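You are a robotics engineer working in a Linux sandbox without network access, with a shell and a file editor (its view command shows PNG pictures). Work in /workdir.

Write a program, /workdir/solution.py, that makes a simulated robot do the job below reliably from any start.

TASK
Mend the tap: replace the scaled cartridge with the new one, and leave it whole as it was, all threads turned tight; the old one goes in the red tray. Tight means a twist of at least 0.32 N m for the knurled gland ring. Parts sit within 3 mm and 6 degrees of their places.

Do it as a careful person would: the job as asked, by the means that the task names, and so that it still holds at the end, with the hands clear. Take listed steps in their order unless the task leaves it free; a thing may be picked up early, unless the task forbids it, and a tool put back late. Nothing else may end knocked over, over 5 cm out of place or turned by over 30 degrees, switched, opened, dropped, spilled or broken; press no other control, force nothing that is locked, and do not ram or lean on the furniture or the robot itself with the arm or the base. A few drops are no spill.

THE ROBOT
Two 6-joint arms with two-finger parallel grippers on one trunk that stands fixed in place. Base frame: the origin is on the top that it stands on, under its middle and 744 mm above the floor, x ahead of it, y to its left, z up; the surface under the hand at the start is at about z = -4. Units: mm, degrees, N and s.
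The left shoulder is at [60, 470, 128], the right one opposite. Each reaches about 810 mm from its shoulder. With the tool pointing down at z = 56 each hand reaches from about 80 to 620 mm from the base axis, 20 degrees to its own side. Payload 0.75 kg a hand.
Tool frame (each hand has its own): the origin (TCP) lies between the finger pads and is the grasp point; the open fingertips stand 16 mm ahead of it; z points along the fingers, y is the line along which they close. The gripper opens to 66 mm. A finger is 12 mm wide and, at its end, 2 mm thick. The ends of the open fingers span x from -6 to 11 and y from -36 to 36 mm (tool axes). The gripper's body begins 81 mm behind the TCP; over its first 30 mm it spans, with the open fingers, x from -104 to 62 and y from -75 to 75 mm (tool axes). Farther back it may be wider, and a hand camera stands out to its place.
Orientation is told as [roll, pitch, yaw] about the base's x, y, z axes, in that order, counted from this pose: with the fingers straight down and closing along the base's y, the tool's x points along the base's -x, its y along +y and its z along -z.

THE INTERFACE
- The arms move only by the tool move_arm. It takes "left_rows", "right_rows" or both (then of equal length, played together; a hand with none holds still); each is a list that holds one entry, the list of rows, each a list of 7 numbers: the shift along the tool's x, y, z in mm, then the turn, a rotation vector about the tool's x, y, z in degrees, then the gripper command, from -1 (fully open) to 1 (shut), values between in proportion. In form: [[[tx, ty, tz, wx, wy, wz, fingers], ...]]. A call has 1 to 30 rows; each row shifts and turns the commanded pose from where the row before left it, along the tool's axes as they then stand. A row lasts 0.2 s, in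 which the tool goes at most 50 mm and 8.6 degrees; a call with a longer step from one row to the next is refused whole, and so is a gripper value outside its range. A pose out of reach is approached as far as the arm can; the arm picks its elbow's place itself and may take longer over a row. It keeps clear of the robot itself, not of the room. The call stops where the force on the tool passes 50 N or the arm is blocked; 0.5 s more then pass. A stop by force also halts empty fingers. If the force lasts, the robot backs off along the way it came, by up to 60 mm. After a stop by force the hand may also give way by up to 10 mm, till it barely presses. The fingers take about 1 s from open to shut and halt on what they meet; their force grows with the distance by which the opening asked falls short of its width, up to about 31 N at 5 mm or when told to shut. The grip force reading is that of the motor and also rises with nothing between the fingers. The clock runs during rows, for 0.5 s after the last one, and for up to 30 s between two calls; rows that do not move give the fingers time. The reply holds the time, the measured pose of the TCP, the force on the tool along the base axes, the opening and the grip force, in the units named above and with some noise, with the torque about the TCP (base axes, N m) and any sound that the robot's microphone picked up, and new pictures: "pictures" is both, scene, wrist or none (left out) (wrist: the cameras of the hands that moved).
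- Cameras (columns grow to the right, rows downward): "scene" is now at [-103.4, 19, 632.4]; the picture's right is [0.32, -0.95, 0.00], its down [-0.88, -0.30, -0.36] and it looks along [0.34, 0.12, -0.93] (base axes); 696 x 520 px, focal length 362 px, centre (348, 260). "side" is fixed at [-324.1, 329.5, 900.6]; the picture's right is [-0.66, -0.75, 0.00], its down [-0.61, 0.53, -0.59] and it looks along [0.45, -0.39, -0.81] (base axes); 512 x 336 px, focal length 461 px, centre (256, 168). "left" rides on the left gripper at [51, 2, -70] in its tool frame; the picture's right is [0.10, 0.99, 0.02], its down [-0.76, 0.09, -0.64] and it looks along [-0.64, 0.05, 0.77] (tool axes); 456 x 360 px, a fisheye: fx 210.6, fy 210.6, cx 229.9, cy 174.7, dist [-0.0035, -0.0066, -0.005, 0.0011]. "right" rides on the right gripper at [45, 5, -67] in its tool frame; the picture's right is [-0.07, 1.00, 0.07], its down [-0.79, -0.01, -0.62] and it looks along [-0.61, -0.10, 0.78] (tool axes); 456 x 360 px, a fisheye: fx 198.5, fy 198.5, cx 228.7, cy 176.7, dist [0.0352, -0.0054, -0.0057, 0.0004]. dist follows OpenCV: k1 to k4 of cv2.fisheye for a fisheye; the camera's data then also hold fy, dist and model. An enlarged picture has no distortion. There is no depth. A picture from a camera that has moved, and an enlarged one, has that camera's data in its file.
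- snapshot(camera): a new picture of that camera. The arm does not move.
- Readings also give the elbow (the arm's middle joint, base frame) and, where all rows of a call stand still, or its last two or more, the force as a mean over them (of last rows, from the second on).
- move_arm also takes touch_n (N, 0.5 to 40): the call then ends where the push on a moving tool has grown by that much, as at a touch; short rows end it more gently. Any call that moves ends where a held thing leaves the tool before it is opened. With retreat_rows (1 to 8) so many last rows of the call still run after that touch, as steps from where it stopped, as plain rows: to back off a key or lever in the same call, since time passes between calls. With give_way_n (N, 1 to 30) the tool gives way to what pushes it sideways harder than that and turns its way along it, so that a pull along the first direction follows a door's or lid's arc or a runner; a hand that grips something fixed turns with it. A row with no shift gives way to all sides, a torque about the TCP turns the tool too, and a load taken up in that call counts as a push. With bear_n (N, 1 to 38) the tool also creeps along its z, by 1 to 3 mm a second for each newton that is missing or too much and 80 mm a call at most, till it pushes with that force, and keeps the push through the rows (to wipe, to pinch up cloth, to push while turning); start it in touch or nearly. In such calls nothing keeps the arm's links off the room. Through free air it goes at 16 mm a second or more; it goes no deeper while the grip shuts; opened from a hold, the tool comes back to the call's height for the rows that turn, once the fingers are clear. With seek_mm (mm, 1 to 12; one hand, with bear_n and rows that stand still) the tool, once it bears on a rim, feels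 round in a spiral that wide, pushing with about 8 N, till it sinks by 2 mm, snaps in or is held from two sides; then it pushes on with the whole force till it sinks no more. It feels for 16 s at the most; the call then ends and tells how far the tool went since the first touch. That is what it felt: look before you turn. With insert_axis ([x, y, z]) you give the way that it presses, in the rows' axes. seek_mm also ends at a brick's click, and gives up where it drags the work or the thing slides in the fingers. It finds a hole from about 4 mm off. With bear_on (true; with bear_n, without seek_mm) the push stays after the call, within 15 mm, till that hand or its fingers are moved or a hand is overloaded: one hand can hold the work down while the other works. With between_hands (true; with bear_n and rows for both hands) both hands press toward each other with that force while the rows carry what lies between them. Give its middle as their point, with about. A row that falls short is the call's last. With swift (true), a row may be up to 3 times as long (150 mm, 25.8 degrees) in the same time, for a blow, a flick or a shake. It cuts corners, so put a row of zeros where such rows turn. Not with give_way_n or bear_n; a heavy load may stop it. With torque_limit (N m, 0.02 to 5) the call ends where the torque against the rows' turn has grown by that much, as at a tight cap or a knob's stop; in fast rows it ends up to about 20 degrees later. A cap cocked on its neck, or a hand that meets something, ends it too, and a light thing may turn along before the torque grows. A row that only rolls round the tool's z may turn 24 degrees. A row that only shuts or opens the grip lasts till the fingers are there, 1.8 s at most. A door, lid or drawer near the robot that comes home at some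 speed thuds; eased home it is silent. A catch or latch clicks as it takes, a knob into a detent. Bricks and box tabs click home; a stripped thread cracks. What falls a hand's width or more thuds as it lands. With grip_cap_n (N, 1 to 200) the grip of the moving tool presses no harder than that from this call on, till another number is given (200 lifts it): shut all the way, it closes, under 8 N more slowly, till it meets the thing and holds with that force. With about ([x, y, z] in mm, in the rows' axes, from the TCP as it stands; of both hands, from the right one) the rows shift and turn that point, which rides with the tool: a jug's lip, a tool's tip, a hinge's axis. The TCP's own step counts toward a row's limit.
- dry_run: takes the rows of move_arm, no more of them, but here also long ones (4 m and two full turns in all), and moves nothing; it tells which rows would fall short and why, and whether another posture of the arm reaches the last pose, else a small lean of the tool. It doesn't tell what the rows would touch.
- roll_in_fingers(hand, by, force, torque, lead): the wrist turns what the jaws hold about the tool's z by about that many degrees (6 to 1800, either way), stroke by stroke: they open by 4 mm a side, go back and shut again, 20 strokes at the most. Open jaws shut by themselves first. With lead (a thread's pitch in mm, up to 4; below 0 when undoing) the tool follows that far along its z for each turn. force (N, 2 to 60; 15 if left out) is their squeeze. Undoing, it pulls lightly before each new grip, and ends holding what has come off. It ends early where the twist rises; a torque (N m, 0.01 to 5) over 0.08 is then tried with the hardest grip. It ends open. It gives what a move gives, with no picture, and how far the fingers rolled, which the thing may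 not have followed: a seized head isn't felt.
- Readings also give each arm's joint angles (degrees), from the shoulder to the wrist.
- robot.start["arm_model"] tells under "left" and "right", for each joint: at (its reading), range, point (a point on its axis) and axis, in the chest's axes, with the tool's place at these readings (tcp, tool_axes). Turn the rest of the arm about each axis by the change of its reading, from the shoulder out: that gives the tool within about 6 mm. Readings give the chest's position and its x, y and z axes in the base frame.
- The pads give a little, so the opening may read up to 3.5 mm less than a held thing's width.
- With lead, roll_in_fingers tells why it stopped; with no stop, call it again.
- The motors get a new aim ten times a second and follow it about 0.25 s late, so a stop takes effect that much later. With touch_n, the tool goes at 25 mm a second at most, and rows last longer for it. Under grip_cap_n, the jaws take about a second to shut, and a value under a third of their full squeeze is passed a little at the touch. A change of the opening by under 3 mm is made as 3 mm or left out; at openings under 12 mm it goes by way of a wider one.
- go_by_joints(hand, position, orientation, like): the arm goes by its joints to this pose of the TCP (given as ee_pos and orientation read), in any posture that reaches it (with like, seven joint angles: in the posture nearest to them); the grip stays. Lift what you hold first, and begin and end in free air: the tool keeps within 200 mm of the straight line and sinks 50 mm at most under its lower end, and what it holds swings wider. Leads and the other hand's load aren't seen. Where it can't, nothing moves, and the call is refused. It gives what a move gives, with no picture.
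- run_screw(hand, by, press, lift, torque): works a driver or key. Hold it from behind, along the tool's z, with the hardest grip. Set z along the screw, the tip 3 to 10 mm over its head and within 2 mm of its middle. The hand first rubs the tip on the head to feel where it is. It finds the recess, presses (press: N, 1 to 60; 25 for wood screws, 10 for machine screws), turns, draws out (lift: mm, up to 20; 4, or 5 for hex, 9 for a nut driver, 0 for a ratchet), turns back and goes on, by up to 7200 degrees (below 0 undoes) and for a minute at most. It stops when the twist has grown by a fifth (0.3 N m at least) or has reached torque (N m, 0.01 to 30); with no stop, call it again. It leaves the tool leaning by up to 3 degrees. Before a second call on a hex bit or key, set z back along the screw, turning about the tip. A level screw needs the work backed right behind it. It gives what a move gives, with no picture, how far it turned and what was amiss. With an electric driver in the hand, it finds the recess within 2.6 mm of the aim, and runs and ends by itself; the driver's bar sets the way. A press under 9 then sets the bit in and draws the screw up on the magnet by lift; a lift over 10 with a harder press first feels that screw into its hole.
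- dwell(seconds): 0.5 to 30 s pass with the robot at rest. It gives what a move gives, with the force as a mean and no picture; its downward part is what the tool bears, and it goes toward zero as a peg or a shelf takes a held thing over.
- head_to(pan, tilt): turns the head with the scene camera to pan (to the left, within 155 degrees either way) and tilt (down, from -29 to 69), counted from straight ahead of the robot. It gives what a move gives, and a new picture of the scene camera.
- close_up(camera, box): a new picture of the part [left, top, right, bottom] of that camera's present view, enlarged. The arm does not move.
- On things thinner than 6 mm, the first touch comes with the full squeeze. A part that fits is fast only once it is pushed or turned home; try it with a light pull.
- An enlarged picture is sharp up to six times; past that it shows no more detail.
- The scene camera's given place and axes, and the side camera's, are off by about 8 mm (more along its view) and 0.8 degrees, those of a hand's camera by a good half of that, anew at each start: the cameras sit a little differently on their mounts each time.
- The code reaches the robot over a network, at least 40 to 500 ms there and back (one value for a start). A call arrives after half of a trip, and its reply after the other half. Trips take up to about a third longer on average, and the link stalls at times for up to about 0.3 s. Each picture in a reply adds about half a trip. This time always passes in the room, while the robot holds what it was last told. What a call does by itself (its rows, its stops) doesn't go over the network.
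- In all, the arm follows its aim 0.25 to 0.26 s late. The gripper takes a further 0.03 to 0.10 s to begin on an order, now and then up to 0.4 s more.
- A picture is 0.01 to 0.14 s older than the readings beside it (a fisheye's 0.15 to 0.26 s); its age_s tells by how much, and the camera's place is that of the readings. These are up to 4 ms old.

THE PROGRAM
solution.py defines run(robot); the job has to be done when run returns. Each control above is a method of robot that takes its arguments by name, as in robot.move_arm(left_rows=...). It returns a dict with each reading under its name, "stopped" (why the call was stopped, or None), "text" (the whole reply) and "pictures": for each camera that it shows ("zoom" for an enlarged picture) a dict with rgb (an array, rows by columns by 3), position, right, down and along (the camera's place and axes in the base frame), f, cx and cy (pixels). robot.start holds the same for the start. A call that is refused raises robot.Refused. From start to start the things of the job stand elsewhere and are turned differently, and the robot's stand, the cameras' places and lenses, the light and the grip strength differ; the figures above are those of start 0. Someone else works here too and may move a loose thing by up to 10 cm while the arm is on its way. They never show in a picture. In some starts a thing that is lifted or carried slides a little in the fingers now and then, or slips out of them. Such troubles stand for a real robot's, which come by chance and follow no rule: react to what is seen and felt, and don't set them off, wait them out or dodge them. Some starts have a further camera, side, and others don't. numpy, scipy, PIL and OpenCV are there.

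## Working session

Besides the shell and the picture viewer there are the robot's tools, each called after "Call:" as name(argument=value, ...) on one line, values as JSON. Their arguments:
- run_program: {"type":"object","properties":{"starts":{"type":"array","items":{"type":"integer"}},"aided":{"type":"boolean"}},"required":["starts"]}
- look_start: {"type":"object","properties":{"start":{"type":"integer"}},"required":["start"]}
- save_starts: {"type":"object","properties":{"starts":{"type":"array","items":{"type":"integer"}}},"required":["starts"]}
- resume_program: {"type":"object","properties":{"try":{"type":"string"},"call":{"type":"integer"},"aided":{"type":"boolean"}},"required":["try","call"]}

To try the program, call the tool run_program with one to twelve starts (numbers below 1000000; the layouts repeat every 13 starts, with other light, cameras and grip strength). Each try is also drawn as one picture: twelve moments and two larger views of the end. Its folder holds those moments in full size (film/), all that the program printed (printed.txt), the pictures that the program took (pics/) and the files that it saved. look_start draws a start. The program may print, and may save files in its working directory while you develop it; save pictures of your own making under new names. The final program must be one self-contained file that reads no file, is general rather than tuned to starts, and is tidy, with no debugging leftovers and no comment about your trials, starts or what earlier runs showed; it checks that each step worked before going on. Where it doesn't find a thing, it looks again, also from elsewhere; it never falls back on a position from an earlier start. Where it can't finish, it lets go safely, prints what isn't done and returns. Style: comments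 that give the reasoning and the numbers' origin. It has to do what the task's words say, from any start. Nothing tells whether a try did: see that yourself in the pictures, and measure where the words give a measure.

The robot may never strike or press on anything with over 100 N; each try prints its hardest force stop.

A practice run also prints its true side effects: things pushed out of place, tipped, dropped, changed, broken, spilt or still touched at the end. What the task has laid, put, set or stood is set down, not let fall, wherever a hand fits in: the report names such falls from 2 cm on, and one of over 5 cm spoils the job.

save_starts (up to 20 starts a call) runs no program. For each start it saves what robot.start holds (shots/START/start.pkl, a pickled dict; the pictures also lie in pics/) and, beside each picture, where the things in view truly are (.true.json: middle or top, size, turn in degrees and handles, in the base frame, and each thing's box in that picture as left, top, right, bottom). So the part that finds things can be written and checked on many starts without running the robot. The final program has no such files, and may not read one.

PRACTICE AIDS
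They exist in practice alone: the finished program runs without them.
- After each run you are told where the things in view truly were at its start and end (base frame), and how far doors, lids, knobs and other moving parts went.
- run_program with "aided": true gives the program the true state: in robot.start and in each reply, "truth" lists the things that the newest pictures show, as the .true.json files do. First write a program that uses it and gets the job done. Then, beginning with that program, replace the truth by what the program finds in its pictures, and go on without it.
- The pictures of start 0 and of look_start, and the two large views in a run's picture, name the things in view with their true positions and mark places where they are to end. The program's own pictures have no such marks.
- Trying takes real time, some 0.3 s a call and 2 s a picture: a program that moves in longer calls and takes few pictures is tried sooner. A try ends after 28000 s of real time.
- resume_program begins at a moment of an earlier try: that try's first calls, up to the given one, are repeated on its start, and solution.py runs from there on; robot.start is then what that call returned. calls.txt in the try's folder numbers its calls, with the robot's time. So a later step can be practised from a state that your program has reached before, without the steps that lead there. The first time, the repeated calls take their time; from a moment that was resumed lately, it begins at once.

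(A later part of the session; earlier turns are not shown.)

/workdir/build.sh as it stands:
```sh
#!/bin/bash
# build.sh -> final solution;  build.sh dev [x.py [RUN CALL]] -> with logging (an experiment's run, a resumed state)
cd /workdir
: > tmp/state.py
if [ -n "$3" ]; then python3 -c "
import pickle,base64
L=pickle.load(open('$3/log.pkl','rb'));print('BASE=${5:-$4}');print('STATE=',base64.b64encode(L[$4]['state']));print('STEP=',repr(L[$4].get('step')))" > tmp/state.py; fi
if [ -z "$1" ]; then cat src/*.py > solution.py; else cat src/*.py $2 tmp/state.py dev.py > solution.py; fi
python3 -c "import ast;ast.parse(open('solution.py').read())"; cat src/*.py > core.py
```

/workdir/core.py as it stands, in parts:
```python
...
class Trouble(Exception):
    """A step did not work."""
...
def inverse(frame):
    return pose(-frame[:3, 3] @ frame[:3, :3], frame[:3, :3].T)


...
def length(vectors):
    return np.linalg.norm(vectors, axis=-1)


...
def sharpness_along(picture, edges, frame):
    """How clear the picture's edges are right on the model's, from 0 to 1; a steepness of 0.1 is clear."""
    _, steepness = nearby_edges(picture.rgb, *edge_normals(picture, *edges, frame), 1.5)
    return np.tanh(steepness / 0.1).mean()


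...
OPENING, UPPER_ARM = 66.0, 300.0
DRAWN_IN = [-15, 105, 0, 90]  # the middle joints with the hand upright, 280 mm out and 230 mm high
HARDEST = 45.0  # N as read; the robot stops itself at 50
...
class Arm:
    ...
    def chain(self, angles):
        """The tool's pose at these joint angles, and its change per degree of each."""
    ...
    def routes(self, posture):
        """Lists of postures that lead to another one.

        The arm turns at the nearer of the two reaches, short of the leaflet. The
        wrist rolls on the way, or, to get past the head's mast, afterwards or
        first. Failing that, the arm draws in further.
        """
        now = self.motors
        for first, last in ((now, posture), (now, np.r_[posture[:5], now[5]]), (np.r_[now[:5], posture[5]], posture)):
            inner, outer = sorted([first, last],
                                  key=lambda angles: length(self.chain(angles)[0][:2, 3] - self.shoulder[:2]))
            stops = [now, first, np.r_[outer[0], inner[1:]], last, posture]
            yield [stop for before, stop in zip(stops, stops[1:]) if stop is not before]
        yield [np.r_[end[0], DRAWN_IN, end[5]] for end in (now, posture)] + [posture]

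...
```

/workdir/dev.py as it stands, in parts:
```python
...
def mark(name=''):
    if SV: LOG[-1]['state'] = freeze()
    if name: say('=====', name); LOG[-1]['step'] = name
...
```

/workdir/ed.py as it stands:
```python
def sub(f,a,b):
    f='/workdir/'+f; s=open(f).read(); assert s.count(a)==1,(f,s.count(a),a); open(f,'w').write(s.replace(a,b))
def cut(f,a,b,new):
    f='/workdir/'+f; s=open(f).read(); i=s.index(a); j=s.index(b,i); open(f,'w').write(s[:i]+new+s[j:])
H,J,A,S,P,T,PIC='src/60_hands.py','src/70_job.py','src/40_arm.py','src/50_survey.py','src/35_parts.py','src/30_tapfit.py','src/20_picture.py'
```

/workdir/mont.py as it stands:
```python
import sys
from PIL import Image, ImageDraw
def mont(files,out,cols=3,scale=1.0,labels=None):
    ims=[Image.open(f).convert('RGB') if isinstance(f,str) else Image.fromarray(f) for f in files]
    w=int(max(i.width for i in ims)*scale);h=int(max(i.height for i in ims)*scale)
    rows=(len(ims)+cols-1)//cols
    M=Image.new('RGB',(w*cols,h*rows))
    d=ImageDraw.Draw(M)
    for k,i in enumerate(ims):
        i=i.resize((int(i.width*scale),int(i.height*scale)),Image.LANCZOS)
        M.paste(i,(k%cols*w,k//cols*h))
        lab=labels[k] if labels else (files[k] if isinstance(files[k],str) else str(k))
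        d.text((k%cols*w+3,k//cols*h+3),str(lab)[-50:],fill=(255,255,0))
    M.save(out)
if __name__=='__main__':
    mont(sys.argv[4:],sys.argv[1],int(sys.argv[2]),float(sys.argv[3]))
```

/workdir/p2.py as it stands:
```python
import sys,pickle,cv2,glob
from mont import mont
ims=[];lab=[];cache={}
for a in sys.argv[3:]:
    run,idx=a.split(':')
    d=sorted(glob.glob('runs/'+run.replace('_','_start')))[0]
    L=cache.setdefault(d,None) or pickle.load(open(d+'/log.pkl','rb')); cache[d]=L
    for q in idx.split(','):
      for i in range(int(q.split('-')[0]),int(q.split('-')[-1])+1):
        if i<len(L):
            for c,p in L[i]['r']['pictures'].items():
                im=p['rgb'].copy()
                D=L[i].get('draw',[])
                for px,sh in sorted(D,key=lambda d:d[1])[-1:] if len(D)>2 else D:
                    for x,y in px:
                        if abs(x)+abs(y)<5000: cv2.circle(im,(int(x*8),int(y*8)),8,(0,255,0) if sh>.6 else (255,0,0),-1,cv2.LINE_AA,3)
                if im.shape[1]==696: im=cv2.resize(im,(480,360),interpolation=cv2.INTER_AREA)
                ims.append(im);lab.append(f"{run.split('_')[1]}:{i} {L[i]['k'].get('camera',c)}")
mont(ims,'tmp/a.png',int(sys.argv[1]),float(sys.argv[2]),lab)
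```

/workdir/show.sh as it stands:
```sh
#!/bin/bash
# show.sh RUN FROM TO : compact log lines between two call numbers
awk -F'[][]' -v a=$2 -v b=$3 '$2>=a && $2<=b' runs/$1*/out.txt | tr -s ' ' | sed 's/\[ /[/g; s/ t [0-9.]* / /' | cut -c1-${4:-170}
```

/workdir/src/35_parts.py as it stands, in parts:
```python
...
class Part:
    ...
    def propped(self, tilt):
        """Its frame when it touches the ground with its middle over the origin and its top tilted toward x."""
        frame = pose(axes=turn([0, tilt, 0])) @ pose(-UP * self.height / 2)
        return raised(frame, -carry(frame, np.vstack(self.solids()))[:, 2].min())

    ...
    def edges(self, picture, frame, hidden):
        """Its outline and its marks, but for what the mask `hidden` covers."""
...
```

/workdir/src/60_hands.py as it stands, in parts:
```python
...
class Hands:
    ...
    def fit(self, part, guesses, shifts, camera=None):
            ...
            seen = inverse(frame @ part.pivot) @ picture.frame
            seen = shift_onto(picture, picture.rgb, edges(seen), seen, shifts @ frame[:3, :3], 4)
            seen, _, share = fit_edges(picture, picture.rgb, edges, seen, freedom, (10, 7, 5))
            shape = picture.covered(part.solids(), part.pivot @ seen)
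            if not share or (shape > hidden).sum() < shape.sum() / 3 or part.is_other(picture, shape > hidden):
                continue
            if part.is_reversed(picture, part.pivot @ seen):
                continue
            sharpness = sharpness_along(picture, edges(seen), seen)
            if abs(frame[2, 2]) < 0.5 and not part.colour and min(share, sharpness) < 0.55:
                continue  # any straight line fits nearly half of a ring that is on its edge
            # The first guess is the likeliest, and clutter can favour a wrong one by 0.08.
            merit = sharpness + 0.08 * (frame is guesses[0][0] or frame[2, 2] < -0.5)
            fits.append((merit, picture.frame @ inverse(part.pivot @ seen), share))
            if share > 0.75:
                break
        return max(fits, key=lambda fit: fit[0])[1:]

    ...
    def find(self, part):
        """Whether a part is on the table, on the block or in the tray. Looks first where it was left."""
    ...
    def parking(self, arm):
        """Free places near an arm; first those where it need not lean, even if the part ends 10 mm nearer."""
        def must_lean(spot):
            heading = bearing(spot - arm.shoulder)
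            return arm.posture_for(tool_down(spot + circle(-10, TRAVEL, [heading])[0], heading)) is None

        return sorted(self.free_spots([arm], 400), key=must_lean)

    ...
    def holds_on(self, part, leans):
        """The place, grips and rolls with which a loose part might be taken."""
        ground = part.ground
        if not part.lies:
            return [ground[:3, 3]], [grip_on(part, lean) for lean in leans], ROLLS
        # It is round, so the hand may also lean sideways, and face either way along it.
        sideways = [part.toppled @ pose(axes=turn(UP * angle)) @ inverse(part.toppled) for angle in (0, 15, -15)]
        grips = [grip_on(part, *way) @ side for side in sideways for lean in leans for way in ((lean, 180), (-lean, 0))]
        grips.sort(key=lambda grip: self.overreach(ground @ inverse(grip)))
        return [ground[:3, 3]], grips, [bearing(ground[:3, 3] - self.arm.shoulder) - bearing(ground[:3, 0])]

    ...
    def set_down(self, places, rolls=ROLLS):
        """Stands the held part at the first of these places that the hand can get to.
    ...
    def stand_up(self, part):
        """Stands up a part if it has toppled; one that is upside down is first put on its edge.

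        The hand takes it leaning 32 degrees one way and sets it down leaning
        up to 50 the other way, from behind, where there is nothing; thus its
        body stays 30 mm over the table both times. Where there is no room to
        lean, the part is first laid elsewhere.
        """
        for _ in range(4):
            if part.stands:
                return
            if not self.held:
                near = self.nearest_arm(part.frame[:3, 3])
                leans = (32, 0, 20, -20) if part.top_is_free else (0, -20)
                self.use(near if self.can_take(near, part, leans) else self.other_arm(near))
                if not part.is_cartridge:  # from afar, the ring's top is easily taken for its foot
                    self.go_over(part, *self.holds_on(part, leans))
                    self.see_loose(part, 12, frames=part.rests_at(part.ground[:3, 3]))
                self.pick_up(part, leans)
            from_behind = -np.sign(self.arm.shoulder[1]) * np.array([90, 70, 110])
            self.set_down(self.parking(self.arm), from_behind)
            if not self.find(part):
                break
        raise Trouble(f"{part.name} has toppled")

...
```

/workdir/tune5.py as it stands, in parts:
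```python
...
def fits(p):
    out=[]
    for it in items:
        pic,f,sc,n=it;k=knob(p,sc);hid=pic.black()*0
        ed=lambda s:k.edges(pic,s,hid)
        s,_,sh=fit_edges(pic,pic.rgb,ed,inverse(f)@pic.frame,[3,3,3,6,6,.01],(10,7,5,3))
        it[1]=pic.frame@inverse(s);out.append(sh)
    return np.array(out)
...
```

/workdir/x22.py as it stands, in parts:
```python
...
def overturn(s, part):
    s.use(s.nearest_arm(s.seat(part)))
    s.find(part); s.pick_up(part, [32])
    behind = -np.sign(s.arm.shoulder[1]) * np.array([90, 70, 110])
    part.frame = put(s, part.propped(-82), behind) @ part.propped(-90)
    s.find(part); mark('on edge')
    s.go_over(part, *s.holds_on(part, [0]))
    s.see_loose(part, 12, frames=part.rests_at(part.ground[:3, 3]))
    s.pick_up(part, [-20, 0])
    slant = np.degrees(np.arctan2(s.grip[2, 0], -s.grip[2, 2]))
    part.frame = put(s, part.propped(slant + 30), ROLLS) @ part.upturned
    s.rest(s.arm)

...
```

```bash
cd /workdir && ./show.sh 086_start3012 290 350 110 | grep -v "SEE\|mouth" | awk 'NR%2' | head -30; ./show.sh 086_start3012 795 870 110 | grep -v "mouth" | awk 'NR%2' | head -36;  python3 p2.py 3 0.8 086_3012:7,319,362
```

```text
[290] r [185.6 -12. 172.1] [17. 16.7 -134.6] F [0.1 0.9 -9.9] Tz 0.16 w 6.4 32.8
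[293] r [272.7 -394.1 331.5] [-0.3 0.2 19.7] F [-0.5 2.1 -4. ] Tz -0.07 w 6.4 32.3
[297] r [78. -112. 182.5] [15.7 21.7 -2.3] F [1.2 1.2 5.2] Tz 0.22 w 6.4 33.1
[301] r [76.6 -111.3 34. ] [15.9 21.9 -2. ] F [2.1 1.9 5.8] Tz 0.2 w 6.4 33.0
[303] r [77.3 -114.4 30.9] [15.9 21.5 -1.3] F [0.3 4.2 1.3] Tz -0.09 w 6.4 33.2
[305] r [76.4 -112.1 27. ] [16.1 22.3 -2. ] F [-0.2 -5.9 4.2] Tz 0.22 w 6.4 32.9
[307] r [78.2 -113.8 24. ] [16.1 21.3 -1.2] F [-0.2 1.1 2.2] Tz -0.14 w 6.4 32.9
[309] r [77.6 -112. 23.3] [16.4 21.7 -1.6] F [-0.4 -0.2 7.8] Tz -0.03 w 6.4 33.0
[311] r [77.7 -112.3 21.2] [16.6 21.6 -0.9] F [1.2 4.1 11.3] Tz 0.25 w 6.4 33.3
[313] r [77.5 -112.8 20.7] [16.2 21.5 -1.4] F [0.4 -1.4 -0.3] Tz 0.08 w 6.4 33.3
[315] r [80. -112.7 183.3] [16.4 20.8 -1. ] F [-0.8 1.9 -8.6] Tz -0.18 w 21.2 0.0
[318] r [274.2 -393.3 333.4] [-0.4 -0.8 20.3] F [1.4 1.3 -6.4] Tz 0.05 w 21.2 0.2
[324] r [70.9 -108.3 183. ] [0. -0.2 174. ] F [0.2 0.9 5.8] Tz 0.0 w 29.2 0.0
[327] r [71.6 -108.9 54.1] [0.1 -0.3 173.7] F [1. 1.8 6.8] Tz 0.05 w 29.2 0.2
[330] r [73.5 -107.5 28.8] [0.3 0.2 173.9] F [0. 2. 5.8] Tz -0.01 w 15.2 0.1
[333] r [71.7 -107.7 23.1] [0. -0.2 174.2] F [-0.2 -1. 6. ] Tz 0.01 w 6.4 33.1
[336] r [71.1 -109.7 181. ] [0.9 -0.2 173.9] F [-1. 0.9 -9.4] Tz -0.01 w 6.4 33.2
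[339] r [273. -393.1 334.2] [-0.3 -1. 19.8] F [0.1 -0.7 -9.6] Tz 0.06 w 6.4 32.9
[344] r [69.1 -108.4 47.2] [-0.1 -0. 173.9] F [-0.9 2.7 6.3] Tz 0.0 w 6.4 32.8
[347] r [68.2 -108.1 30.5] [-0.1 3.6 174.2] F [-0.9 -0.3 5.1] Tz 0.02 w 6.4 33.5
[349] r [68.6 -108.8 27.3] [-0.1 3.6 173.9] F [0.2 0.4 3.8] Tz 0.0 w 6.4 32.8
[795] SEE loose new share 0.85 moved [0.39 -1.03 -0.91] [1.04 -0.18] centre [100.4 -110.2 13.3] tilt 81.8 ([96
[795] TRUTH scaled:[247, 368, 30] y71 t0 blue:[-7, 214, 7] y-124 t0 knurled:[-41, 138, 3] y4 t0 new:[96, -109,
[796] r [274.1 -392.7 334.9] [-0.1 -0.7 19.4] F [3.5 0.4 0.5] Tz 0.07 w 21.2 0.1
[800] r [274.1 -392.7 334.9] [-0.1 -0.7 19.4] F [3.9 2.1 1.5] Tz 0.03 w 29.2 0.0
[803] r [67.1 -117.8 182.3] [-0. 31.8 -165.9] F [-2. 1.1 6.3] Tz -0.24 w 29.2 0.0
[805] SEE loose new share 0.81 moved [1.9 1.22 0.41] [0.32 -0.34] centre [100. -111.4 12.1] tilt 81.7 ([96.0, 
[807] SEE loose new share 0.8 moved [2.35 -0.39 -0.39] [-0.03 -0.42] centre [100.1 -111. 11.6] tilt 81.6 ([96.
[809] r [69.3 -119.4 26.5] [0.1 32.1 -166.3] F [-0.4 1.8 6.9] Tz -0.21 w 15.2 0.1
[811] r [67.7 -118.1 20.6] [-0.2 32. -166.4] F [-3.3 8.9 -1.2] Tz -0.16 w 15.2 0.0
[813] r [67.6 -118.4 20.3] [0. 31.9 -166. ] F [-4.1 10.5 0.2] Tz -0.16 w 6.4 32.8
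[815] SEE held new share 0.92 moved [3.55 0.05 -0.77] [0. 0.] centre [100.8 -112. 17.9] tilt 81.8 ([96.0, -110
[818] r [248.7 -344.3 333.1] [-0.1 -0.7 33.4] F [0.7 -0.1 -6.9] Tz 0.03 w 6.4 33.1
[820] r [273.5 -392. 335.1] [0. -1. 20.] F [2.7 2.3 -0.1] Tz 0.0 w 6.4 33.0
[824] r [93.6 -112.5 182.6] [0. -49.6 14. ] F [-1.2 1.4 5.5] Tz -0.32 w 6.4 32.7
[827] SEE held new share 0.83 moved [1.11 0.02 -1.75] [0. -0.] centre [100.5 -111.6 46.9] tilt 0.2 ([95.0, -11
[829] r [94.7 -113.1 69.1] [-0. -49.9 13.7] F [0.4 -1.7 4.5] Tz -0.31 w 6.4 33.8
[831] r [93.8 -112.5 66.4] [0.2 -49.8 13.5] F [0. -0.3 5.3] Tz -0.31 w 6.4 33.1
[833] r [93.8 -113. 64.3] [0.1 -49.9 13.7] F [0.9 -5.7 6.6] Tz -0.23 w 6.4 32.7
[835] r [93.7 -112.6 64.2] [0.3 -50. 13.6] F [-0.8 4.6 14.1] Tz 0.1 w 6.4 33.2
[837] r [93.8 -112.6 64.3] [0.4 -50. 13.4] F [-0.3 0.9 0.1] Tz 0.01 w 32.4 0.0
[840] r [166.3 -269.4 333.3] [0. -0.6 62. ] F [-0.1 2.2 -3.9] Tz -0.02 w 32.4 0.1
[842] r [273.2 -391.5 334. ] [-0.1 -0.6 20.3] F [4.8 2.7 1.9] Tz 0.0 w 32.4 0.1
[845] r [273.2 -391.5 334. ] [-0.1 -0.6 20.3] F [4.1 2.8 2.5] Tz 0.0 w 32.4 0.0
[849] l [98.8 -49.5 229.2] [-7.6 14.4 35.5] F [-2.4 22.3 -9. ] Tz -0.05 w 40.4 0.0
[851] l [100.8 -104.6 94.1] [-0.2 19.9 64.2] F [1. -0.8 5.3] Tz -0.03 w 40.4 0.0
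[853] l [103.8 -105.3 79.7] [0. 20.1 63.8] F [-0.5 -5.4 7. ] Tz -0.05 w 40.4 0.1
[855] l [105.8 -104.9 52.5] [-0.1 20. 63.8] F [-0.4 -1.3 4.3] Tz -0.06 w 40.4 0.0
[857] SEE loose new share 0.74 moved [-0.46 -0.4 -0.97] [-0.41 0.3 ] centre [104.4 -111.5 27.9] tilt 0.5 ([95.
[859] l [106.5 -102.2 47. ] [0.3 18.8 63.6] F [-1.2 5.8 -7.1] Tz 0.05 w 17.6 33.1
[861] l [107.4 -101.1 176. ] [0.8 17.8 63.6] F [-2.8 19. -9.2] Tz -0.02 w 17.6 32.6
[864] fit sight_tap share 0.96 moved [-0.26 -0.36 -0.1 ] [-0.24 -0.27 -0.03]
[866] l [97.8 109.5 158.4] [-0.3 19.4 -83.5] F [0.2 -4.5 5.8] Tz 0.04 w 17.2 33.4
[868] l [98. 110.2 149.8] [-0.2 19.6 -83.8] F [0.2 -3.8 5.6] Tz 0.04 w 17.2 32.6
[870] l [98.8 110.3 148.4] [0. 19.7 -83.5] F [0.2 -4.8 5.6] Tz 0.07 w 17.2 33.2
```

View /workdir/tmp/a.png

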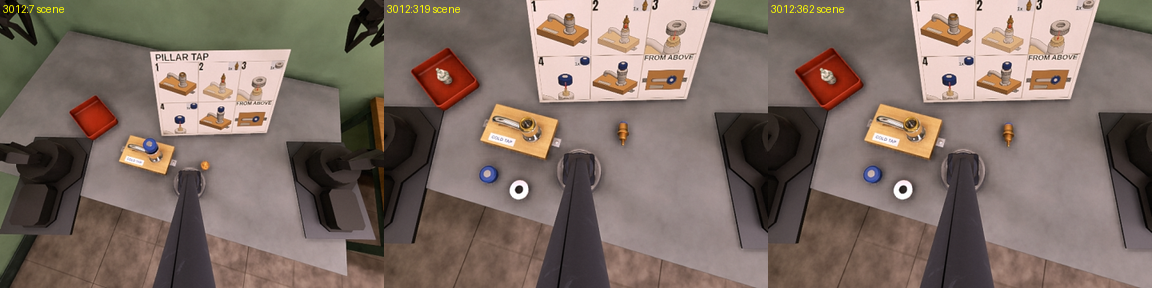

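```bash
cd /workdir && python3 - <<'E'
from ed import *
sub(A,'''DRAWN_IN = [-15, 105, 0, 90]  # the middle joints with the hand upright, 280 mm out and 230 mm high''','''DRAWN_IN = [-21, 92, 0, 109]  # the middle joints with the hand upright, 230 mm out and 330 mm high''')
cut(A,'        The arm turns at the nearer','            stops = ','''        The arm turns in whichever of the two is nearer or higher, clear of the
        leaflet. The wrist rolls on the way, or, to get past the head's mast,
        afterwards or first. Failing that, the arm draws in further.
        """
        def exposure(angles):
            way = self.chain(angles)[0][:3, 3] - self.shoulder
            return length(way[:2]) - way[2]

        now = self.motors
        for first, last in ((now, posture), (now, np.r_[posture[:5], now[5]]), (np.r_[now[:5], posture[5]], posture)):
            inner, outer = sorted([first, last], key=exposure)
''')
sub(H,'''for side in sideways for lean in leans for way''','''for lean in leans for side in sideways for way''')
sub(H,'''            self.set_down(self.parking(self.arm), from_behind)
''','''            spots = sorted(self.parking(self.arm), key=lambda spot: abs(spot[1]) < 150)  # last, those at the mast
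            self.set_down(spots, from_behind)
''')
E
./show.sh 086_start3004 675 690 170 | grep -v TRUTH; ./show.sh 086_start3004 740 786 150 | grep -v "TRUTH\|mouth";  ./show.sh 086_start3014 445 479 170 | grep "SEE"
```

```text
[675] r [273.9 -389.3 336.2] [0.5 -1.3 20.1] F [8.6 4.5 8.9] Tz -0.07 w 59.8 0.1
[675] ===== screw_ring
[676] r [273.9 -389.3 336.2] [0.5 -1.3 20.1] F [7.7 4.6 7.8] Tz -0.07 w 59.8 0.0
[678] mouth facing 0.95 sharp 0.88 True
[678] mouth facing -0.95 sharp 0.9 False
[678] SEE loose ring share 0.96 moved [-3.46 -5.09 -0.71] [-0.22 0.12] centre [-18.6 -181.1 3.7] tilt 179.8 ([-21.0, -180.0, 0.0], 180)
[681] r [-21.3 -177.2 180.2] [-0. 32. 135.5] F [-2.3 3.1 7.4] Tz -0.1 w 59.8 0.0
[682] mouth facing 1.0 sharp 0.82 True
[682] mouth facing -1.0 sharp 0.81 False
[682] SEE loose ring share 0.87 moved [-0.07 0.18 0.41] [-0. -0.03] centre [-18.5 -180.9 2.6] tilt 180.0 ([-21.0, -180.0, 0.0], 180)
[683] r [-21.5 -177.3 180.2] [0.1 32. 135.5] F [-1.5 3.8 1.9] Tz -0.06 w 65.8 0.0
[685] r [-23. -177.1 180.3] [0.6 31.8 135.7] F [6.1 -14.7 -6.8] Tz 0.12 w 65.8 0.0
[686] r [-23. -176.6 89.3] [0.2 31.8 134.9] F [-0.7 3.9 6.2] Tz -0.09 w 65.8 0.1
[687] mouth facing -1.0 sharp 0.88 False
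[687] SEE loose ring share 0.92 moved [-0.9 -0.5 1.09] [0.03 0.04] centre [-18.8 -179.9 1.9] tilt 179.9 ([-21.0, -180.0, 0.0], 180)
[688] r [-22.5 -175.6 44.3] [0.2 32. 135.2] F [-2.1 5.1 5.8] Tz -0.11 w 65.8 0.1
[689] SEE loose ring share 0.0 moved [0. 0. 0.] [0. 0.] centre [-18.8 -179.9 3. ] tilt 180.0 ([-38.0, -85.0, 0.0], 180)
[689] TROUBLE the gland ring is not where it was ['f', 'screw_ring', 'bring', 'stand_up']
[690] r [-21.7 -175.3 175.4] [0.4 32.7 135.5] F [0.4 -0.3 -9. ] Tz 0.06 w 65.8 0.1
[690] ===== screw_ring
[740] r [274.9 -393.1 336.3] [-0.3 -0.8 20.1] F [9.3 2.1 10.3] Tz 0.05 w 59.5 0.1
[742] SEE loose ring share 0.55 moved [-1.29 -5.27 -2.5 ] [-0. 0.2] centre [-23.1 -183.7 19. ] tilt 90.2 ([-25.0, -183.0, 15.0], 90)
[745] r [-22.5 -184. 181. ] [0.4 0.2 -165.2] F [-1.1 1.7 7.2] Tz 0.0 w 59.5 0.1
[746] r [-22.1 -184.1 179.7] [0.4 0.2 -165.2] F [-0.3 3.9 6.6] Tz 0.0 w 59.5 0.1
[747] SEE loose ring share 0.72 moved [-2.51 0.42 1.2 ] [-0.33 0.14] centre [-22. -183. 20.2] tilt 90.1 ([-25.0, -183.0, 15.0], 90)
[748] r [-21.7 -183.8 179.7] [0.4 0.3 -165.1] F [-1.7 4.3 4. ] Tz -0.02 w 65.5 0.0
[750] r [-21.6 -183.4 179.7] [0.2 0. -164.6] F [-2.7 6.7 2.7] Tz -0.02 w 65.5 0.0
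[751] r [-21.6 -183. 104.2] [-0.1 0.1 -164.5] F [-1.5 2. 7.7] Tz 0.02 w 65.5 0.2
[752] SEE loose ring share 0.65 moved [-1.67 0.56 -0.42] [-0.06 0.14] centre [-22.6 -182.5 19.4] tilt 90.1 ([-25.0, -183.0, 15.0], 90)
[753] r [-21.7 -183. 55.8] [-0.1 -0. -164.5] F [-1. 2.4 6.8] Tz 0.04 w 65.5 0.1
[754] SEE loose ring share 0.68 moved [-0.19 0.82 -0.12] [-0.01 0.06] centre [-22.9 -181.8 17.9] tilt 90.1 ([-25.0, -183.0, 15.0], 90)
[755] r [-21.8 -183.2 55.1] [0. -0. -164.8] F [-0.4 -0.1 4.1] Tz -0.05 w 53.5 0.0
[756] r [-22.5 -181. 29.7] [0. -0. -164.6] F [-1.6 3.6 6.5] Tz -0.01 w 53.5 0.1
[757] r [-22.4 -181.5 23.6] [0.1 -0. -164.6] F [-0.9 2.5 7. ] Tz 0.02 w 53.5 0.1
[758] SEE loose ring share 0.71 moved [0.22 -0.07 -0.21] [-0.33 -0.13] centre [-23.1 -181.9 17.5] tilt 89.9 ([-25.0, -183.0, 15.0], 90)
[759] r [-22.5 -181.3 22.3] [0. -0. -164.6] F [0.7 -1.8 5. ] Tz 0.01 w 44.1 31.5
[760] r [-21.5 -183.2 31.7] [0.3 0.1 -164.5] F [0.6 -1.3 -12.3] Tz -0.05 w 44.1 32.2
[761] SEE held ring share 0.7 moved [0.36 0.04 -0.07] [-0. -0.] centre [-22.3 -183.4 26.9] tilt 89.9 ([-24.0, -185.0, 24.0], 90)
[762] r [-21. -184. 177.8] [0.6 0.1 -164.5] F [-1.1 -0.4 -11.1] Tz -0.01 w 44.1 31.5
[764] r [275.5 -389.6 334.9] [-0.1 -0.8 19.9] F [4.8 3.7 -0.3] Tz -0.06 w 44.1 31.8
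[765] r [275.6 -390. 334.9] [-0.1 -0.8 19.8] F [4.8 4.1 0. ] Tz -0.07 w 44.1 31.6
[766] r [275.5 -390.6 335. ] [-0.1 -0.8 19.9] F [8.3 4.5 5.9] Tz -0.05 w 44.1 31.5
[769] r [-30.3 -188.1 190.7] [-3.4 27.7 -171.5] F [-1.7 1.9 6.2] Tz -0.24 w 44.1 31.4
[770] r [-25.9 -182.6 179.5] [0. 30.2 -163.7] F [-1.2 1.9 5.7] Tz -0.18 w 44.1 31.5
[772] r [-25.3 -183.3 42.3] [0.2 30.1 -163.7] F [-3. 1.5 5.4] Tz -0.2 w 44.1 31.1
[773] SEE held ring share 0.67 moved [0.48 -0.1 -0.52] [-0. -0.] centre [-23.8 -183. 37. ] tilt 59.9 ([-25.0, -184.0, 34.0], 60)
[774] r [-25.4 -182.8 28.2] [-0.2 30. -163.8] F [-2.9 2.6 6.4] Tz -0.18 w 44.1 30.9
[775] r [-26.1 -182.1 26.1] [-0.3 29.8 -163.8] F [0.6 -3.4 2.7] Tz -0.03 w 44.1 31.2
[776] r [-25.7 -182. 23.4] [-0.1 29.8 -163.7] F [1.6 -3.8 3.1] Tz 0.08 w 44.1 31.9
[777] r [-25.2 -181.8 22.6] [0. 30. -163.7] F [-1.2 -0.8 6.4] Tz -0.1 w 43.8 30.7
[778] r [-25.8 -181.8 21.3] [-0.2 29.7 -163.8] F [-2.8 3.9 7.1] Tz -0.1 w 43.4 28.7
[779] r [-25. -181.7 20.4] [-0.1 30. -163.7] F [1.7 -5. 6.8] Tz 0.05 w 43.0 27.6
[780] r [-25.2 -181.7 20.1] [-0.1 30.1 -163.7] F [1.1 -2.6 10.4] Tz -0.08 w 43.0 27.5
[781] r [-27.7 -182.3 17.7] [-0.5 29.2 -164.3] F [0.4 0.9 6.5] Tz 0.22 w 42.3 32.3
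[782] r [-25.8 -181. 17.9] [-0.6 29.9 -163.8] F [-2.3 2.8 7.3] Tz -0.06 w 42.3 32.6
[783] r [-26.9 -183.2 16. ] [-0.3 29.4 -164.5] F [-0.6 1.3 8.4] Tz -0.02 w 42.3 31.4
[784] r [-25.8 -182.6 14.4] [0. 29.9 -163.9] F [-2.6 -0.2 7.6] Tz -0.18 w 42.3 31.1
[784] TROUBLE there is nothing under the gland ring ['f', 'screw_ring', 'bring', 'stand_up']
[785] r [-24.7 -184.9 175.8] [0.4 29.8 -164.1] F [2.6 0.6 -11.2] Tz 0.18 w 42.0 31.1
[785] ===== screw_ring
[445] SEE loose ring share 0.1 moved [5.83 6.04 0.5 ] [-0.02 -0.02] centre [31.7 -203. 9.5] tilt 0.0 ([25.0, -205.0, 21.0], 90)
[450] SEE loose ring share 0.12 moved [2.63 0.24 0.56] [-0.21 -0.05] centre [28.5 -208.8 9.6] tilt 0.2 ([25.0, -205.0, 21.0], 90)
[451] SEE loose ring share 0.06 moved [-17.42 -10.21 0. ] [0.04 -0.15] centre [-72.3 -147.3 9. ] tilt 0.2 ([25.0, -205.0, 21.0], 90)
[452] SEE loose ring share 0.07 moved [-14.72 15.55 0.11] [0.08 -0.04] centre [-114.5 -339.7 9.1] tilt 0.1 ([25.0, -205.0, 21.0], 90)
[453] SEE loose ring share 0.14 moved [-16.77 -13.43 0.15] [0.07 -0.19] centre [173.1 -96.5 35.4] tilt 0.2 ([25.0, -205.0, 21.0], 90)
[454] SEE loose ring share 0.16 moved [13.8 -15.31 0.09] [-0.1 -0. ] centre [263.3 -139.1 9.1] tilt 0.1 ([25.0, -205.0, 21.0], 90)
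[455] SEE loose ring share 0.12 moved [-15.39 -5.14 0.12] [0.09 0.05] centre [313.2 -381.8 9.2] tilt 0.1 ([25.0, -205.0, 21.0], 90)
[456] SEE loose ring share 0.06 moved [-15.25 -6.7 0.14] [-0. -0.12] centre [-85.1 166.6 9.2] tilt 0.1 ([25.0, -205.0, 21.0], 90)
[461] SEE loose ring share 0.2 moved [-7.5 4.32 0.1 ] [0.03 -0. ] centre [18.4 -204.8 9.1] tilt 0.0 ([25.0, -205.0, 21.0], 90)
[462] SEE loose ring share 0.17 moved [-15.97 -4.53 -0.75] [0.03 0.01] centre [18.8 -210.5 8.3] tilt 0.0 ([25.0, -205.0, 21.0], 90)
[463] SEE loose ring share 0.0 moved [0. 0. 0.] [0. 0.] centre [120.2 -363.5 9. ] tilt 0.0 ([25.0, -205.0, 21.0], 90)
[467] SEE loose ring share 0.65 moved [-0.78 -5.07 -1.52] [6.62 0.17] centre [25.9 -202.9 25. ] tilt 90.2 ([25.0, -205.0, 21.0], 90)
[471] SEE loose ring share 0.59 moved [-1.36 -3.55 -0.48] [-7.19 -0.19] centre [26.4 -200.4 25.6] tilt 89.8 ([25.0, -205.0, 21.0], 90)
[476] SEE loose ring share 0.58 moved [-1.38 0.42 1.06] [0.13 -0.22] centre [25.4 -200.9 25.6] tilt 89.8 ([25.0, -205.0, 21.0], 90)
[478] SEE loose ring share 0.0 moved [0. 0. 0.] [0. 0.] centre [25.4 -200.9 24.2] tilt 90.0 ([25.0, -205.0, 21.0], 90)
```

```bash
cd /workdir && python3 - <<'E'
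from ed import *
cut(H,'            sharpness = sharpness_along','            if share > 0.75','''            sharpness = sharpness_along(picture, edges(seen), seen)
            # The first guess is favoured, and one whose mouth has shown: clutter can add 0.08 to a wrong one.
            likely = frame is guesses[0][0] or frame[2, 2] < -0.5
            if not (likely or part.colour or frame[2, 2] > 0.5) and min(share, sharpness) < 0.55:
                continue  # any straight line fits nearly half of a ring that is on its edge
            fits.append((sharpness + 0.08 * likely, picture.frame @ inverse(part.pivot @ seen), share))
''')
sub('x22.py','''@ part.propped(-90)
    s.find(part); mark('on edge')''','''@ part.toppled
    if not s.find(part): raise Trouble('lost')
    mark('on edge')''')
E
grep -n "facing" src/35_parts.py; ./build.sh dev x22.py
```

```text
99:        facing, angles = unit(frame[:3, 3])[2], np.arange(0, 360, 4)
100:        if not self.mouth or abs(facing) < 0.7:
102:        rim = circle(self.mouth, self.height * (facing > 0), angles)
107:        return (foot > 0.6) == (facing > 0)
```

```bash
cd /workdir && python3 - <<'E'
from ed import *
sub(H,'The first guess is favoured, and one whose mouth has shown: clutter can add 0.08 to a wrong one.','Clutter can favour a wrong guess by 0.08, so the likely ones get that much of a start.')
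E
./build.sh dev x22.py
```

```text
(no output)
```

Call:
run_program(starts=[3003,3004,3005,3007,3008,3009,3010,3011,3012,3013,3014,3015], aided=true)

```text
start 3003: the program ran to its end; ended at 865 s after 578 calls; force stops 0; side effects: none; picture: runs/087_start3003/film.png
truly, at the start (base frame, mm): new cartridge middle [110.0, -191.0, 28.0], turned -107.0 degrees; knurled gland ring middle [111.0, -55.0, 96.0], turned -99.0 degrees; blue tap knob middle [111.0, -55.0, 129.0], turned -99.0 degrees; red tray top [151.0, 264.0, 0.0], turned -98.0 degrees; leaflet middle [316.0, -243.0, 121.0], turned -82.0 degrees; red tray middle [151.0, 264.0, 11.0], turned -98.0 degrees
truly, at the end (base frame, mm): new cartridge middle [111.0, -55.0, 101.0], turned -73.0 degrees; knurled gland ring middle [109.0, -217.0, 19.0], turned 77.0 degrees; blue tap knob middle [21.0, -172.0, 8.0], turned -92.0 degrees; scaled cartridge middle [149.0, 261.0, 32.0], turned -171.0 degrees; red tray top [151.0, 264.0, 0.0], turned -98.0 degrees; leaflet middle [316.0, -243.0, 121.0], turned -82.0 degrees; red tray middle [151.0, 264.0, 11.0], turned -98.0 degrees
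450 screw_ring Trouble: the gland ring is not where it was
517 screw_ring Trouble: the gland ring is not where it was
536 screw_ring Trouble: the gland ring is not where it was
555 screw_ring Trouble: the gland ring is not where it was
575 screw_ring Trouble: the gland ring is not where it was
Not done: screw the gland ring tight; press the knob on; leave the old cartridge in the red tray

start 3004: the program ran to its end; ended at 1243 s after 1109 calls; force stops 0; side effects: none; picture: runs/087_start3004/film.png
truly, at the start (base frame, mm): new cartridge middle [67.0, -342.0, 23.0], turned -125.0 degrees; knurled gland ring middle [107.0, -121.0, 89.0], turned -99.0 degrees; blue tap knob middle [107.0, -121.0, 121.0], turned -99.0 degrees; red tray top [142.0, 188.0, -4.0], turned -80.0 degrees; leaflet middle [336.0, -167.0, 132.0], turned -92.0 degrees
truly, at the end (base frame, mm): new cartridge middle [107.0, -121.0, 92.0], turned -128.0 degrees; knurled gland ring middle [107.0, -121.0, 89.0], turned -25.0 degrees; blue tap knob middle [107.0, -121.0, 121.0], turned -29.0 degrees; scaled cartridge middle [140.0, 187.0, 27.0], turned 101.0 degrees; red tray top [142.0, 188.0, -4.0], turned -80.0 degrees; leaflet middle [336.0, -167.0, 132.0], turned -92.0 degrees; red tray middle [142.0, 188.0, 7.0], turned -80.0 degrees
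The tap is mended.

start 3005: the program ran to its end; ended at 1226 s after 774 calls; force stops 0; side effects: none; picture: runs/087_start3005/film.png
truly, at the start (base frame, mm): new cartridge middle [158.0, -313.0, 22.0], turned -94.0 degrees; knurled gland ring middle [137.0, -90.0, 88.0], turned 109.0 degrees; blue tap knob middle [137.0, -90.0, 119.0], turned -81.0 degrees; red tray top [48.0, 228.0, -6.0], turned -111.0 degrees; leaflet middle [358.0, -244.0, 125.0], turned -69.0 degrees
truly, at the end (base frame, mm): new cartridge middle [137.0, -90.0, 90.0], turned -76.0 degrees; knurled gland ring middle [137.0, -90.0, 87.0], turned 163.0 degrees; blue tap knob middle [137.0, -90.0, 119.0], turned -19.0 degrees; scaled cartridge middle [43.0, 226.0, 26.0], turned -89.0 degrees; red tray top [48.0, 228.0, -6.0], turned -111.0 degrees; leaflet middle [358.0, -244.0, 125.0], turned -69.0 degrees; red tray middle [48.0, 228.0, 5.0], turned -111.0 degrees
(overturn: the gland ring is not where it was )
407 screw_ring Trouble: the gland ring is not where it was
The tap is mended.

start 3007: the program ran to its end; ended at 1115 s after 696 calls; force stops 0; side effects: none; picture: runs/087_start3007/film.png
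truly, at the start (base frame, mm): new cartridge middle [5.0, -339.0, 23.0], turned -99.0 degrees; knurled gland ring middle [114.0, -108.0, 90.0], turned -91.0 degrees; blue tap knob middle [114.0, -108.0, 122.0], turned -91.0 degrees; red tray top [110.0, 204.0, -5.0], turned -86.0 degrees; leaflet middle [342.0, -169.0, 121.0], turned -84.0 degrees
truly, at the end (base frame, mm): new cartridge middle [114.0, -109.0, 94.0], turned -128.0 degrees; knurled gland ring middle [132.0, -276.0, 14.0], turned 68.0 degrees; blue tap knob middle [47.0, -229.0, 3.0], turned -79.0 degrees; scaled cartridge middle [105.0, 201.0, 27.0], turned 94.0 degrees; red tray top [110.0, 204.0, -5.0], turned -86.0 degrees; leaflet middle [342.0, -169.0, 121.0], turned -84.0 degrees; red tray middle [110.0, 204.0, 6.0], turned -86.0 degrees
520 screw_ring Trouble: the gland ring has toppled
568 screw_ring Trouble: the fingers missed the gland ring
623 screw_ring Trouble: the fingers missed the gland ring
678 screw_ring Trouble: the fingers missed the gland ring
693 screw_ring Trouble: the gland ring is not where it was
Not done: screw the gland ring tight; press the knob on; leave the old cartridge in the red tray

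start 3008: the program ran to its end; ended at 1214 s after 814 calls; force stops 0; side effects: none; picture: runs/087_start3008/film.png
truly, at the start (base frame, mm): new cartridge middle [36.0, -243.0, 24.0], turned -102.0 degrees; knurled gland ring middle [121.0, -21.0, 90.0], turned -5.0 degrees; blue tap knob middle [121.0, -21.0, 122.0], turned -99.0 degrees; red tray top [176.0, 265.0, -4.0], turned -109.0 degrees; leaflet middle [328.0, -225.0, 120.0], turned -85.0 degrees; red tray middle [176.0, 265.0, 7.0], turned -109.0 degrees
truly, at the end (base frame, mm): new cartridge middle [121.0, -21.0, 93.0], turned -116.0 degrees; knurled gland ring middle [121.0, -21.0, 90.0], turned 105.0 degrees; blue tap knob middle [121.0, -21.0, 122.0], turned -150.0 degrees; scaled cartridge middle [175.0, 261.0, 28.0], turned 52.0 degrees; red tray top [177.0, 263.0, -4.0], turned -109.0 degrees; leaflet middle [328.0, -225.0, 120.0], turned -85.0 degrees; red tray middle [177.0, 263.0, 7.0], turned -109.0 degrees
The tap is mended.

start 3009: the program ran to its end; ended at 1591 s after 883 calls; force stops 0; side effects: none; picture: runs/087_start3009/film.png
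truly, at the start (base frame, mm): new cartridge middle [140.0, -357.0, 21.0], turned -61.0 degrees; knurled gland ring middle [116.0, -125.0, 87.0], turned -90.0 degrees; blue tap knob middle [116.0, -125.0, 118.0], turned -90.0 degrees; red tray top [92.0, 191.0, -5.0], turned -84.0 degrees; leaflet middle [369.0, -219.0, 133.0], turned -107.0 degrees
truly, at the end (base frame, mm): new cartridge middle [116.0, -125.0, 89.0], turned -37.0 degrees; knurled gland ring middle [116.0, -125.0, 87.0], turned -170.0 degrees; blue tap knob middle [116.0, -125.0, 118.0], turned -37.0 degrees; scaled cartridge middle [88.0, 191.0, 26.0], turned -54.0 degrees; red tray top [92.0, 191.0, -5.0], turned -84.0 degrees; leaflet middle [369.0, -219.0, 133.0], turned -107.0 degrees; red tray middle [92.0, 191.0, 6.0], turned -84.0 degrees
The tap is mended.

start 3010: the program ran to its end; ended at 1374 s after 777 calls; force stops 0; side effects: none; picture: runs/087_start3010/film.png
truly, at the start (base frame, mm): new cartridge middle [145.0, -345.0, 28.0], turned -105.0 degrees; knurled gland ring middle [130.0, -104.0, 96.0], turned -88.0 degrees; blue tap knob middle [130.0, -104.0, 129.0], turned -88.0 degrees; red tray top [188.0, 110.0, -1.0], turned -100.0 degrees; leaflet middle [363.0, -194.0, 123.0], turned -70.0 degrees
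truly, at the end (base frame, mm): new cartridge middle [131.0, -105.0, 99.0], turned -81.0 degrees; knurled gland ring middle [130.0, -104.0, 96.0], turned -12.0 degrees; blue tap knob middle [130.0, -104.0, 129.0], turned -60.0 degrees; scaled cartridge middle [185.0, 110.0, 32.0], turned 85.0 degrees; red tray top [189.0, 108.0, -1.0], turned -100.0 degrees; leaflet middle [363.0, -194.0, 123.0], turned -70.0 degrees; red tray middle [189.0, 108.0, 10.0], turned -100.0 degrees
(overturn: the gland ring is not where it was )
396 screw_ring Trouble: the gland ring is not where it was
405 screw_ring Trouble: the gland ring is not where it was
The tap is mended.

start 3011: the program ran to its end; ended at 1462 s after 894 calls; force stops 0; side effects: cw tap head on the floor; picture: runs/087_start3011/film.png
truly, at the start (base frame, mm): new cartridge middle [141.0, -292.0, 24.0], turned -99.0 degrees; knurled gland ring middle [119.0, -126.0, 89.0], turned 15.0 degrees; blue tap knob middle [119.0, -126.0, 119.0], turned -90.0 degrees; red tray top [80.0, 201.0, -3.0], turned -50.0 degrees; leaflet middle [379.0, -126.0, 123.0], turned -105.0 degrees
truly, at the end (base frame, mm): new cartridge middle [118.0, -126.0, 91.0], turned -88.0 degrees; knurled gland ring middle [119.0, -126.0, 88.0], turned -9.0 degrees; blue tap knob middle [606.0, 577.0, -728.0], turned -154.0 degrees; scaled cartridge middle [79.0, 203.0, 28.0], turned 102.0 degrees; red tray top [80.0, 201.0, -3.0], turned -50.0 degrees; leaflet middle [379.0, -126.0, 123.0], turned -105.0 degrees; red tray middle [80.0, 201.0, 9.0], turned -50.0 degrees
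(overturn: stopped in row 6 (right hand): the held thing left the tool; the commanded pose is now the measured one )
654 push_knob Trouble: the knob is not where it was
778 push_knob Trouble: stopped in row 18 (right hand): the held thing left the tool; the commanded pose is now the measured one
814 push_knob Trouble: the fingers missed the knob
851 push_knob Trouble: the fingers missed the knob
888 push_knob Trouble: the fingers missed the knob
Not done: press the knob on; leave the old cartridge in the red tray

start 3012: the program ran to its end; ended at 1222 s after 819 calls; force stops 0; side effects: none; picture: runs/087_start3012/film.png
truly, at the start (base frame, mm): new cartridge middle [63.0, -52.0, 26.0], turned -111.0 degrees; knurled gland ring middle [93.0, 119.0, 92.0], turned -154.0 degrees; blue tap knob middle [93.0, 119.0, 122.0], turned -105.0 degrees; red tray top [248.0, 371.0, -1.0], turned -137.0 degrees; red tray middle [248.0, 371.0, 11.0], turned -137.0 degrees
truly, at the end (base frame, mm): new cartridge middle [93.0, 118.0, 94.0], turned 164.0 degrees; knurled gland ring middle [354.0, 202.0, 3.0], turned -44.0 degrees; blue tap knob middle [-17.0, 181.0, 7.0], turned -124.0 degrees; scaled cartridge middle [244.0, 369.0, 30.0], turned 75.0 degrees; red tray top [248.0, 370.0, -1.0], turned -137.0 degrees; red tray middle [248.0, 370.0, 11.0], turned -137.0 degrees; leaflet middle [286.0, -92.0, 122.0], turned -88.0 degrees
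160 undo_ring Trouble: stopped in row 6 (left hand): the held thing left the tool; the commanded pose is now the measured one
(overturn: the gland ring is not where it was )
534 screw_ring Trouble: the gland ring is not where it was
602 screw_ring Trouble: the fingers missed the gland ring
671 screw_ring Trouble: the fingers missed the gland ring
742 screw_ring Trouble: the fingers missed the gland ring
812 screw_ring Trouble: the fingers missed the gland ring
Not done: screw the gland ring tight; press the knob on; leave the old cartridge in the red tray

start 3013: the program ran to its end; ended at 879 s after 623 calls; force stops 0; side effects: none; picture: runs/087_start3013/film.png
truly, at the start (base frame, mm): new cartridge middle [98.0, -253.0, 26.0], turned -66.0 degrees; knurled gland ring middle [139.0, -104.0, 92.0], turned -123.0 degrees; blue tap knob middle [139.0, -104.0, 122.0], turned -86.0 degrees; red tray top [125.0, 226.0, -1.0], turned -115.0 degrees; red tray middle [125.0, 226.0, 11.0], turned -115.0 degrees
truly, at the end (base frame, mm): new cartridge middle [139.0, -105.0, 93.0], turned -59.0 degrees; knurled gland ring middle [139.0, -104.0, 91.0], turned 151.0 degrees; blue tap knob middle [139.0, -104.0, 122.0], turned 71.0 degrees; scaled cartridge middle [120.0, 225.0, 30.0], turned 110.0 degrees; red tray top [125.0, 226.0, -1.0], turned -115.0 degrees; red tray middle [125.0, 226.0, 11.0], turned -115.0 degrees; leaflet middle [437.0, -69.0, 131.0], turned -69.0 degrees
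(overturn: the gland ring is not where it was )
(overturn: the knob is not where it was )
559 push_knob Trouble: the right hand has landed on something
The tap is mended.

start 3014: the program ran to its end; ended at 883 s after 530 calls; force stops 0; side effects: cw tap head on the floor; picture: runs/087_start3014/film.png
truly, at the start (base frame, mm): new cartridge middle [177.0, -262.0, 30.0], turned -100.0 degrees; knurled gland ring middle [139.0, -121.0, 100.0], turned -27.0 degrees; blue tap knob middle [139.0, -121.0, 131.0], turned -88.0 degrees; red tray top [58.0, 172.0, 2.0], turned -86.0 degrees; leaflet middle [359.0, -267.0, 131.0], turned -89.0 degrees
truly, at the end (base frame, mm): new cartridge middle [140.0, -122.0, 102.0], turned -163.0 degrees; knurled gland ring middle [86.0, -250.0, 21.0], turned -98.0 degrees; blue tap knob middle [-1567.0, -29.0, -722.0], turned -37.0 degrees; scaled cartridge middle [51.0, 169.0, 34.0], turned 86.0 degrees; red tray top [58.0, 172.0, 2.0], turned -86.0 degrees; leaflet middle [359.0, -267.0, 131.0], turned -89.0 degrees
(overturn: stopped in row 11 (right hand): the held thing left the tool; the commanded pose is now the measured one )
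440 screw_ring Trouble: stopped in row 9 (right hand): the held thing left the tool; the commanded pose is now the measured one
499 screw_ring Trouble: the gland ring is not where it was
509 screw_ring Trouble: the gland ring is not where it was
518 screw_ring Trouble: the gland ring is not where it was
527 screw_ring Trouble: the gland ring is not where it was
Not done: screw the gland ring tight; press the knob on; leave the old cartridge in the red tray

start 3015: the program ran to its end; ended at 1328 s after 912 calls; force stops 0; side effects: none; picture: runs/087_start3015/film.png
truly, at the start (base frame, mm): new cartridge middle [127.0, -345.0, 32.0], turned -115.0 degrees; knurled gland ring middle [128.0, -122.0, 100.0], turned -2.0 degrees; blue tap knob middle [128.0, -122.0, 132.0], turned -93.0 degrees; red tray top [128.0, 156.0, 3.0], turned -61.0 degrees; leaflet middle [401.0, -256.0, 136.0], turned -109.0 degrees
truly, at the end (base frame, mm): new cartridge middle [128.0, -121.0, 102.0], turned -97.0 degrees; knurled gland ring middle [128.0, -122.0, 99.0], turned -139.0 degrees; blue tap knob middle [128.0, -122.0, 132.0], turned -81.0 degrees; scaled cartridge middle [123.0, 157.0, 36.0], turned 94.0 degrees; red tray top [128.0, 156.0, 3.0], turned -61.0 degrees; leaflet middle [401.0, -256.0, 136.0], turned -109.0 degrees; red tray middle [128.0, 156.0, 14.0], turned -61.0 degrees
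863 push_knob Trouble: the knob has toppled
The tap is mended.
```

```bash
cd /workdir && for s in "3003 518 537" "3007 522 569" "3012 536 603" "3014 500 510" "3010 385 420"; do set -- $s; echo "#### $1"; ./show.sh 087_start$1 $2 $3 150 | grep "SEE\|TROUB" | awk '$6>0.3' | cut -d' ' -f1,3,6- | head -12; done
```

```text
#### 3003
[532] loose 0.66 moved [-0.68 -0.63 -0.07] [-4.69 -0.32] centre [114.8 -213. 22. ] tilt 89.7 ([109.0, -217.0, 19.0], 90)
[536] the is not where it was ['f', 'screw_ring', 'bring', 'stand_up']
#### 3007
[568] the the gland ring ['f', 'screw_ring', 'bring', 'grasp_in_tap']
#### 3012
[582] loose 0.32 moved [-4.33 12.28 0.41] [0.38 0.14] centre [8.9 57. 7.8] tilt 0.4 ([354.0, 202.0, 3.0], 0)
[602] the the gland ring ['f', 'screw_ring', 'bring', 'grasp_in_tap']
#### 3014
[505] loose 0.67 moved [-1.34 2.98 -0.32] [-6.55 -0.32] centre [85.3 -252.1 25.3] tilt 89.7 ([86.0, -250.0, 21.0], 90)
[509] the is not where it was ['f', 'screw_ring', 'bring', 'stand_up']
#### 3010
[392] loose 0.64 moved [-2.38 -1. 0.06] [-7.07 -1.14] centre [90.6 -242. 25.6] tilt 88.9 ([88.0, -241.0, 19.0], 90)
[396] the is not where it was ['f', 'screw_ring', 'bring', 'stand_up']
[401] loose 0.64 moved [-2.4 -1.01 0.08] [-7.04 -1.18] centre [90.5 -242. 25.6] tilt 88.8 ([88.0, -241.0, 19.0], 90)
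[405] the is not where it was ['f', 'screw_ring', 'bring', 'stand_up']
[410] loose 0.63 moved [-2.44 -1.02 0.06] [-7.03 -1.08] centre [90.5 -242. 25.6] tilt 88.9 ([88.0, -241.0, 19.0], 90)
[414] loose 0.6 moved [-1.12 1.53 -2.56] [-7.17 0.06] centre [92.4 -245.1 24.2] tilt 90.1 ([88.0, -241.0, 19.0], 90)
[419] loose 0.65 moved [-1.25 -1.41 0.57] [-0.22 0. ] centre [92. -243.7 24.3] tilt 90.0 ([88.0, -241.0, 19.0], 90)
```

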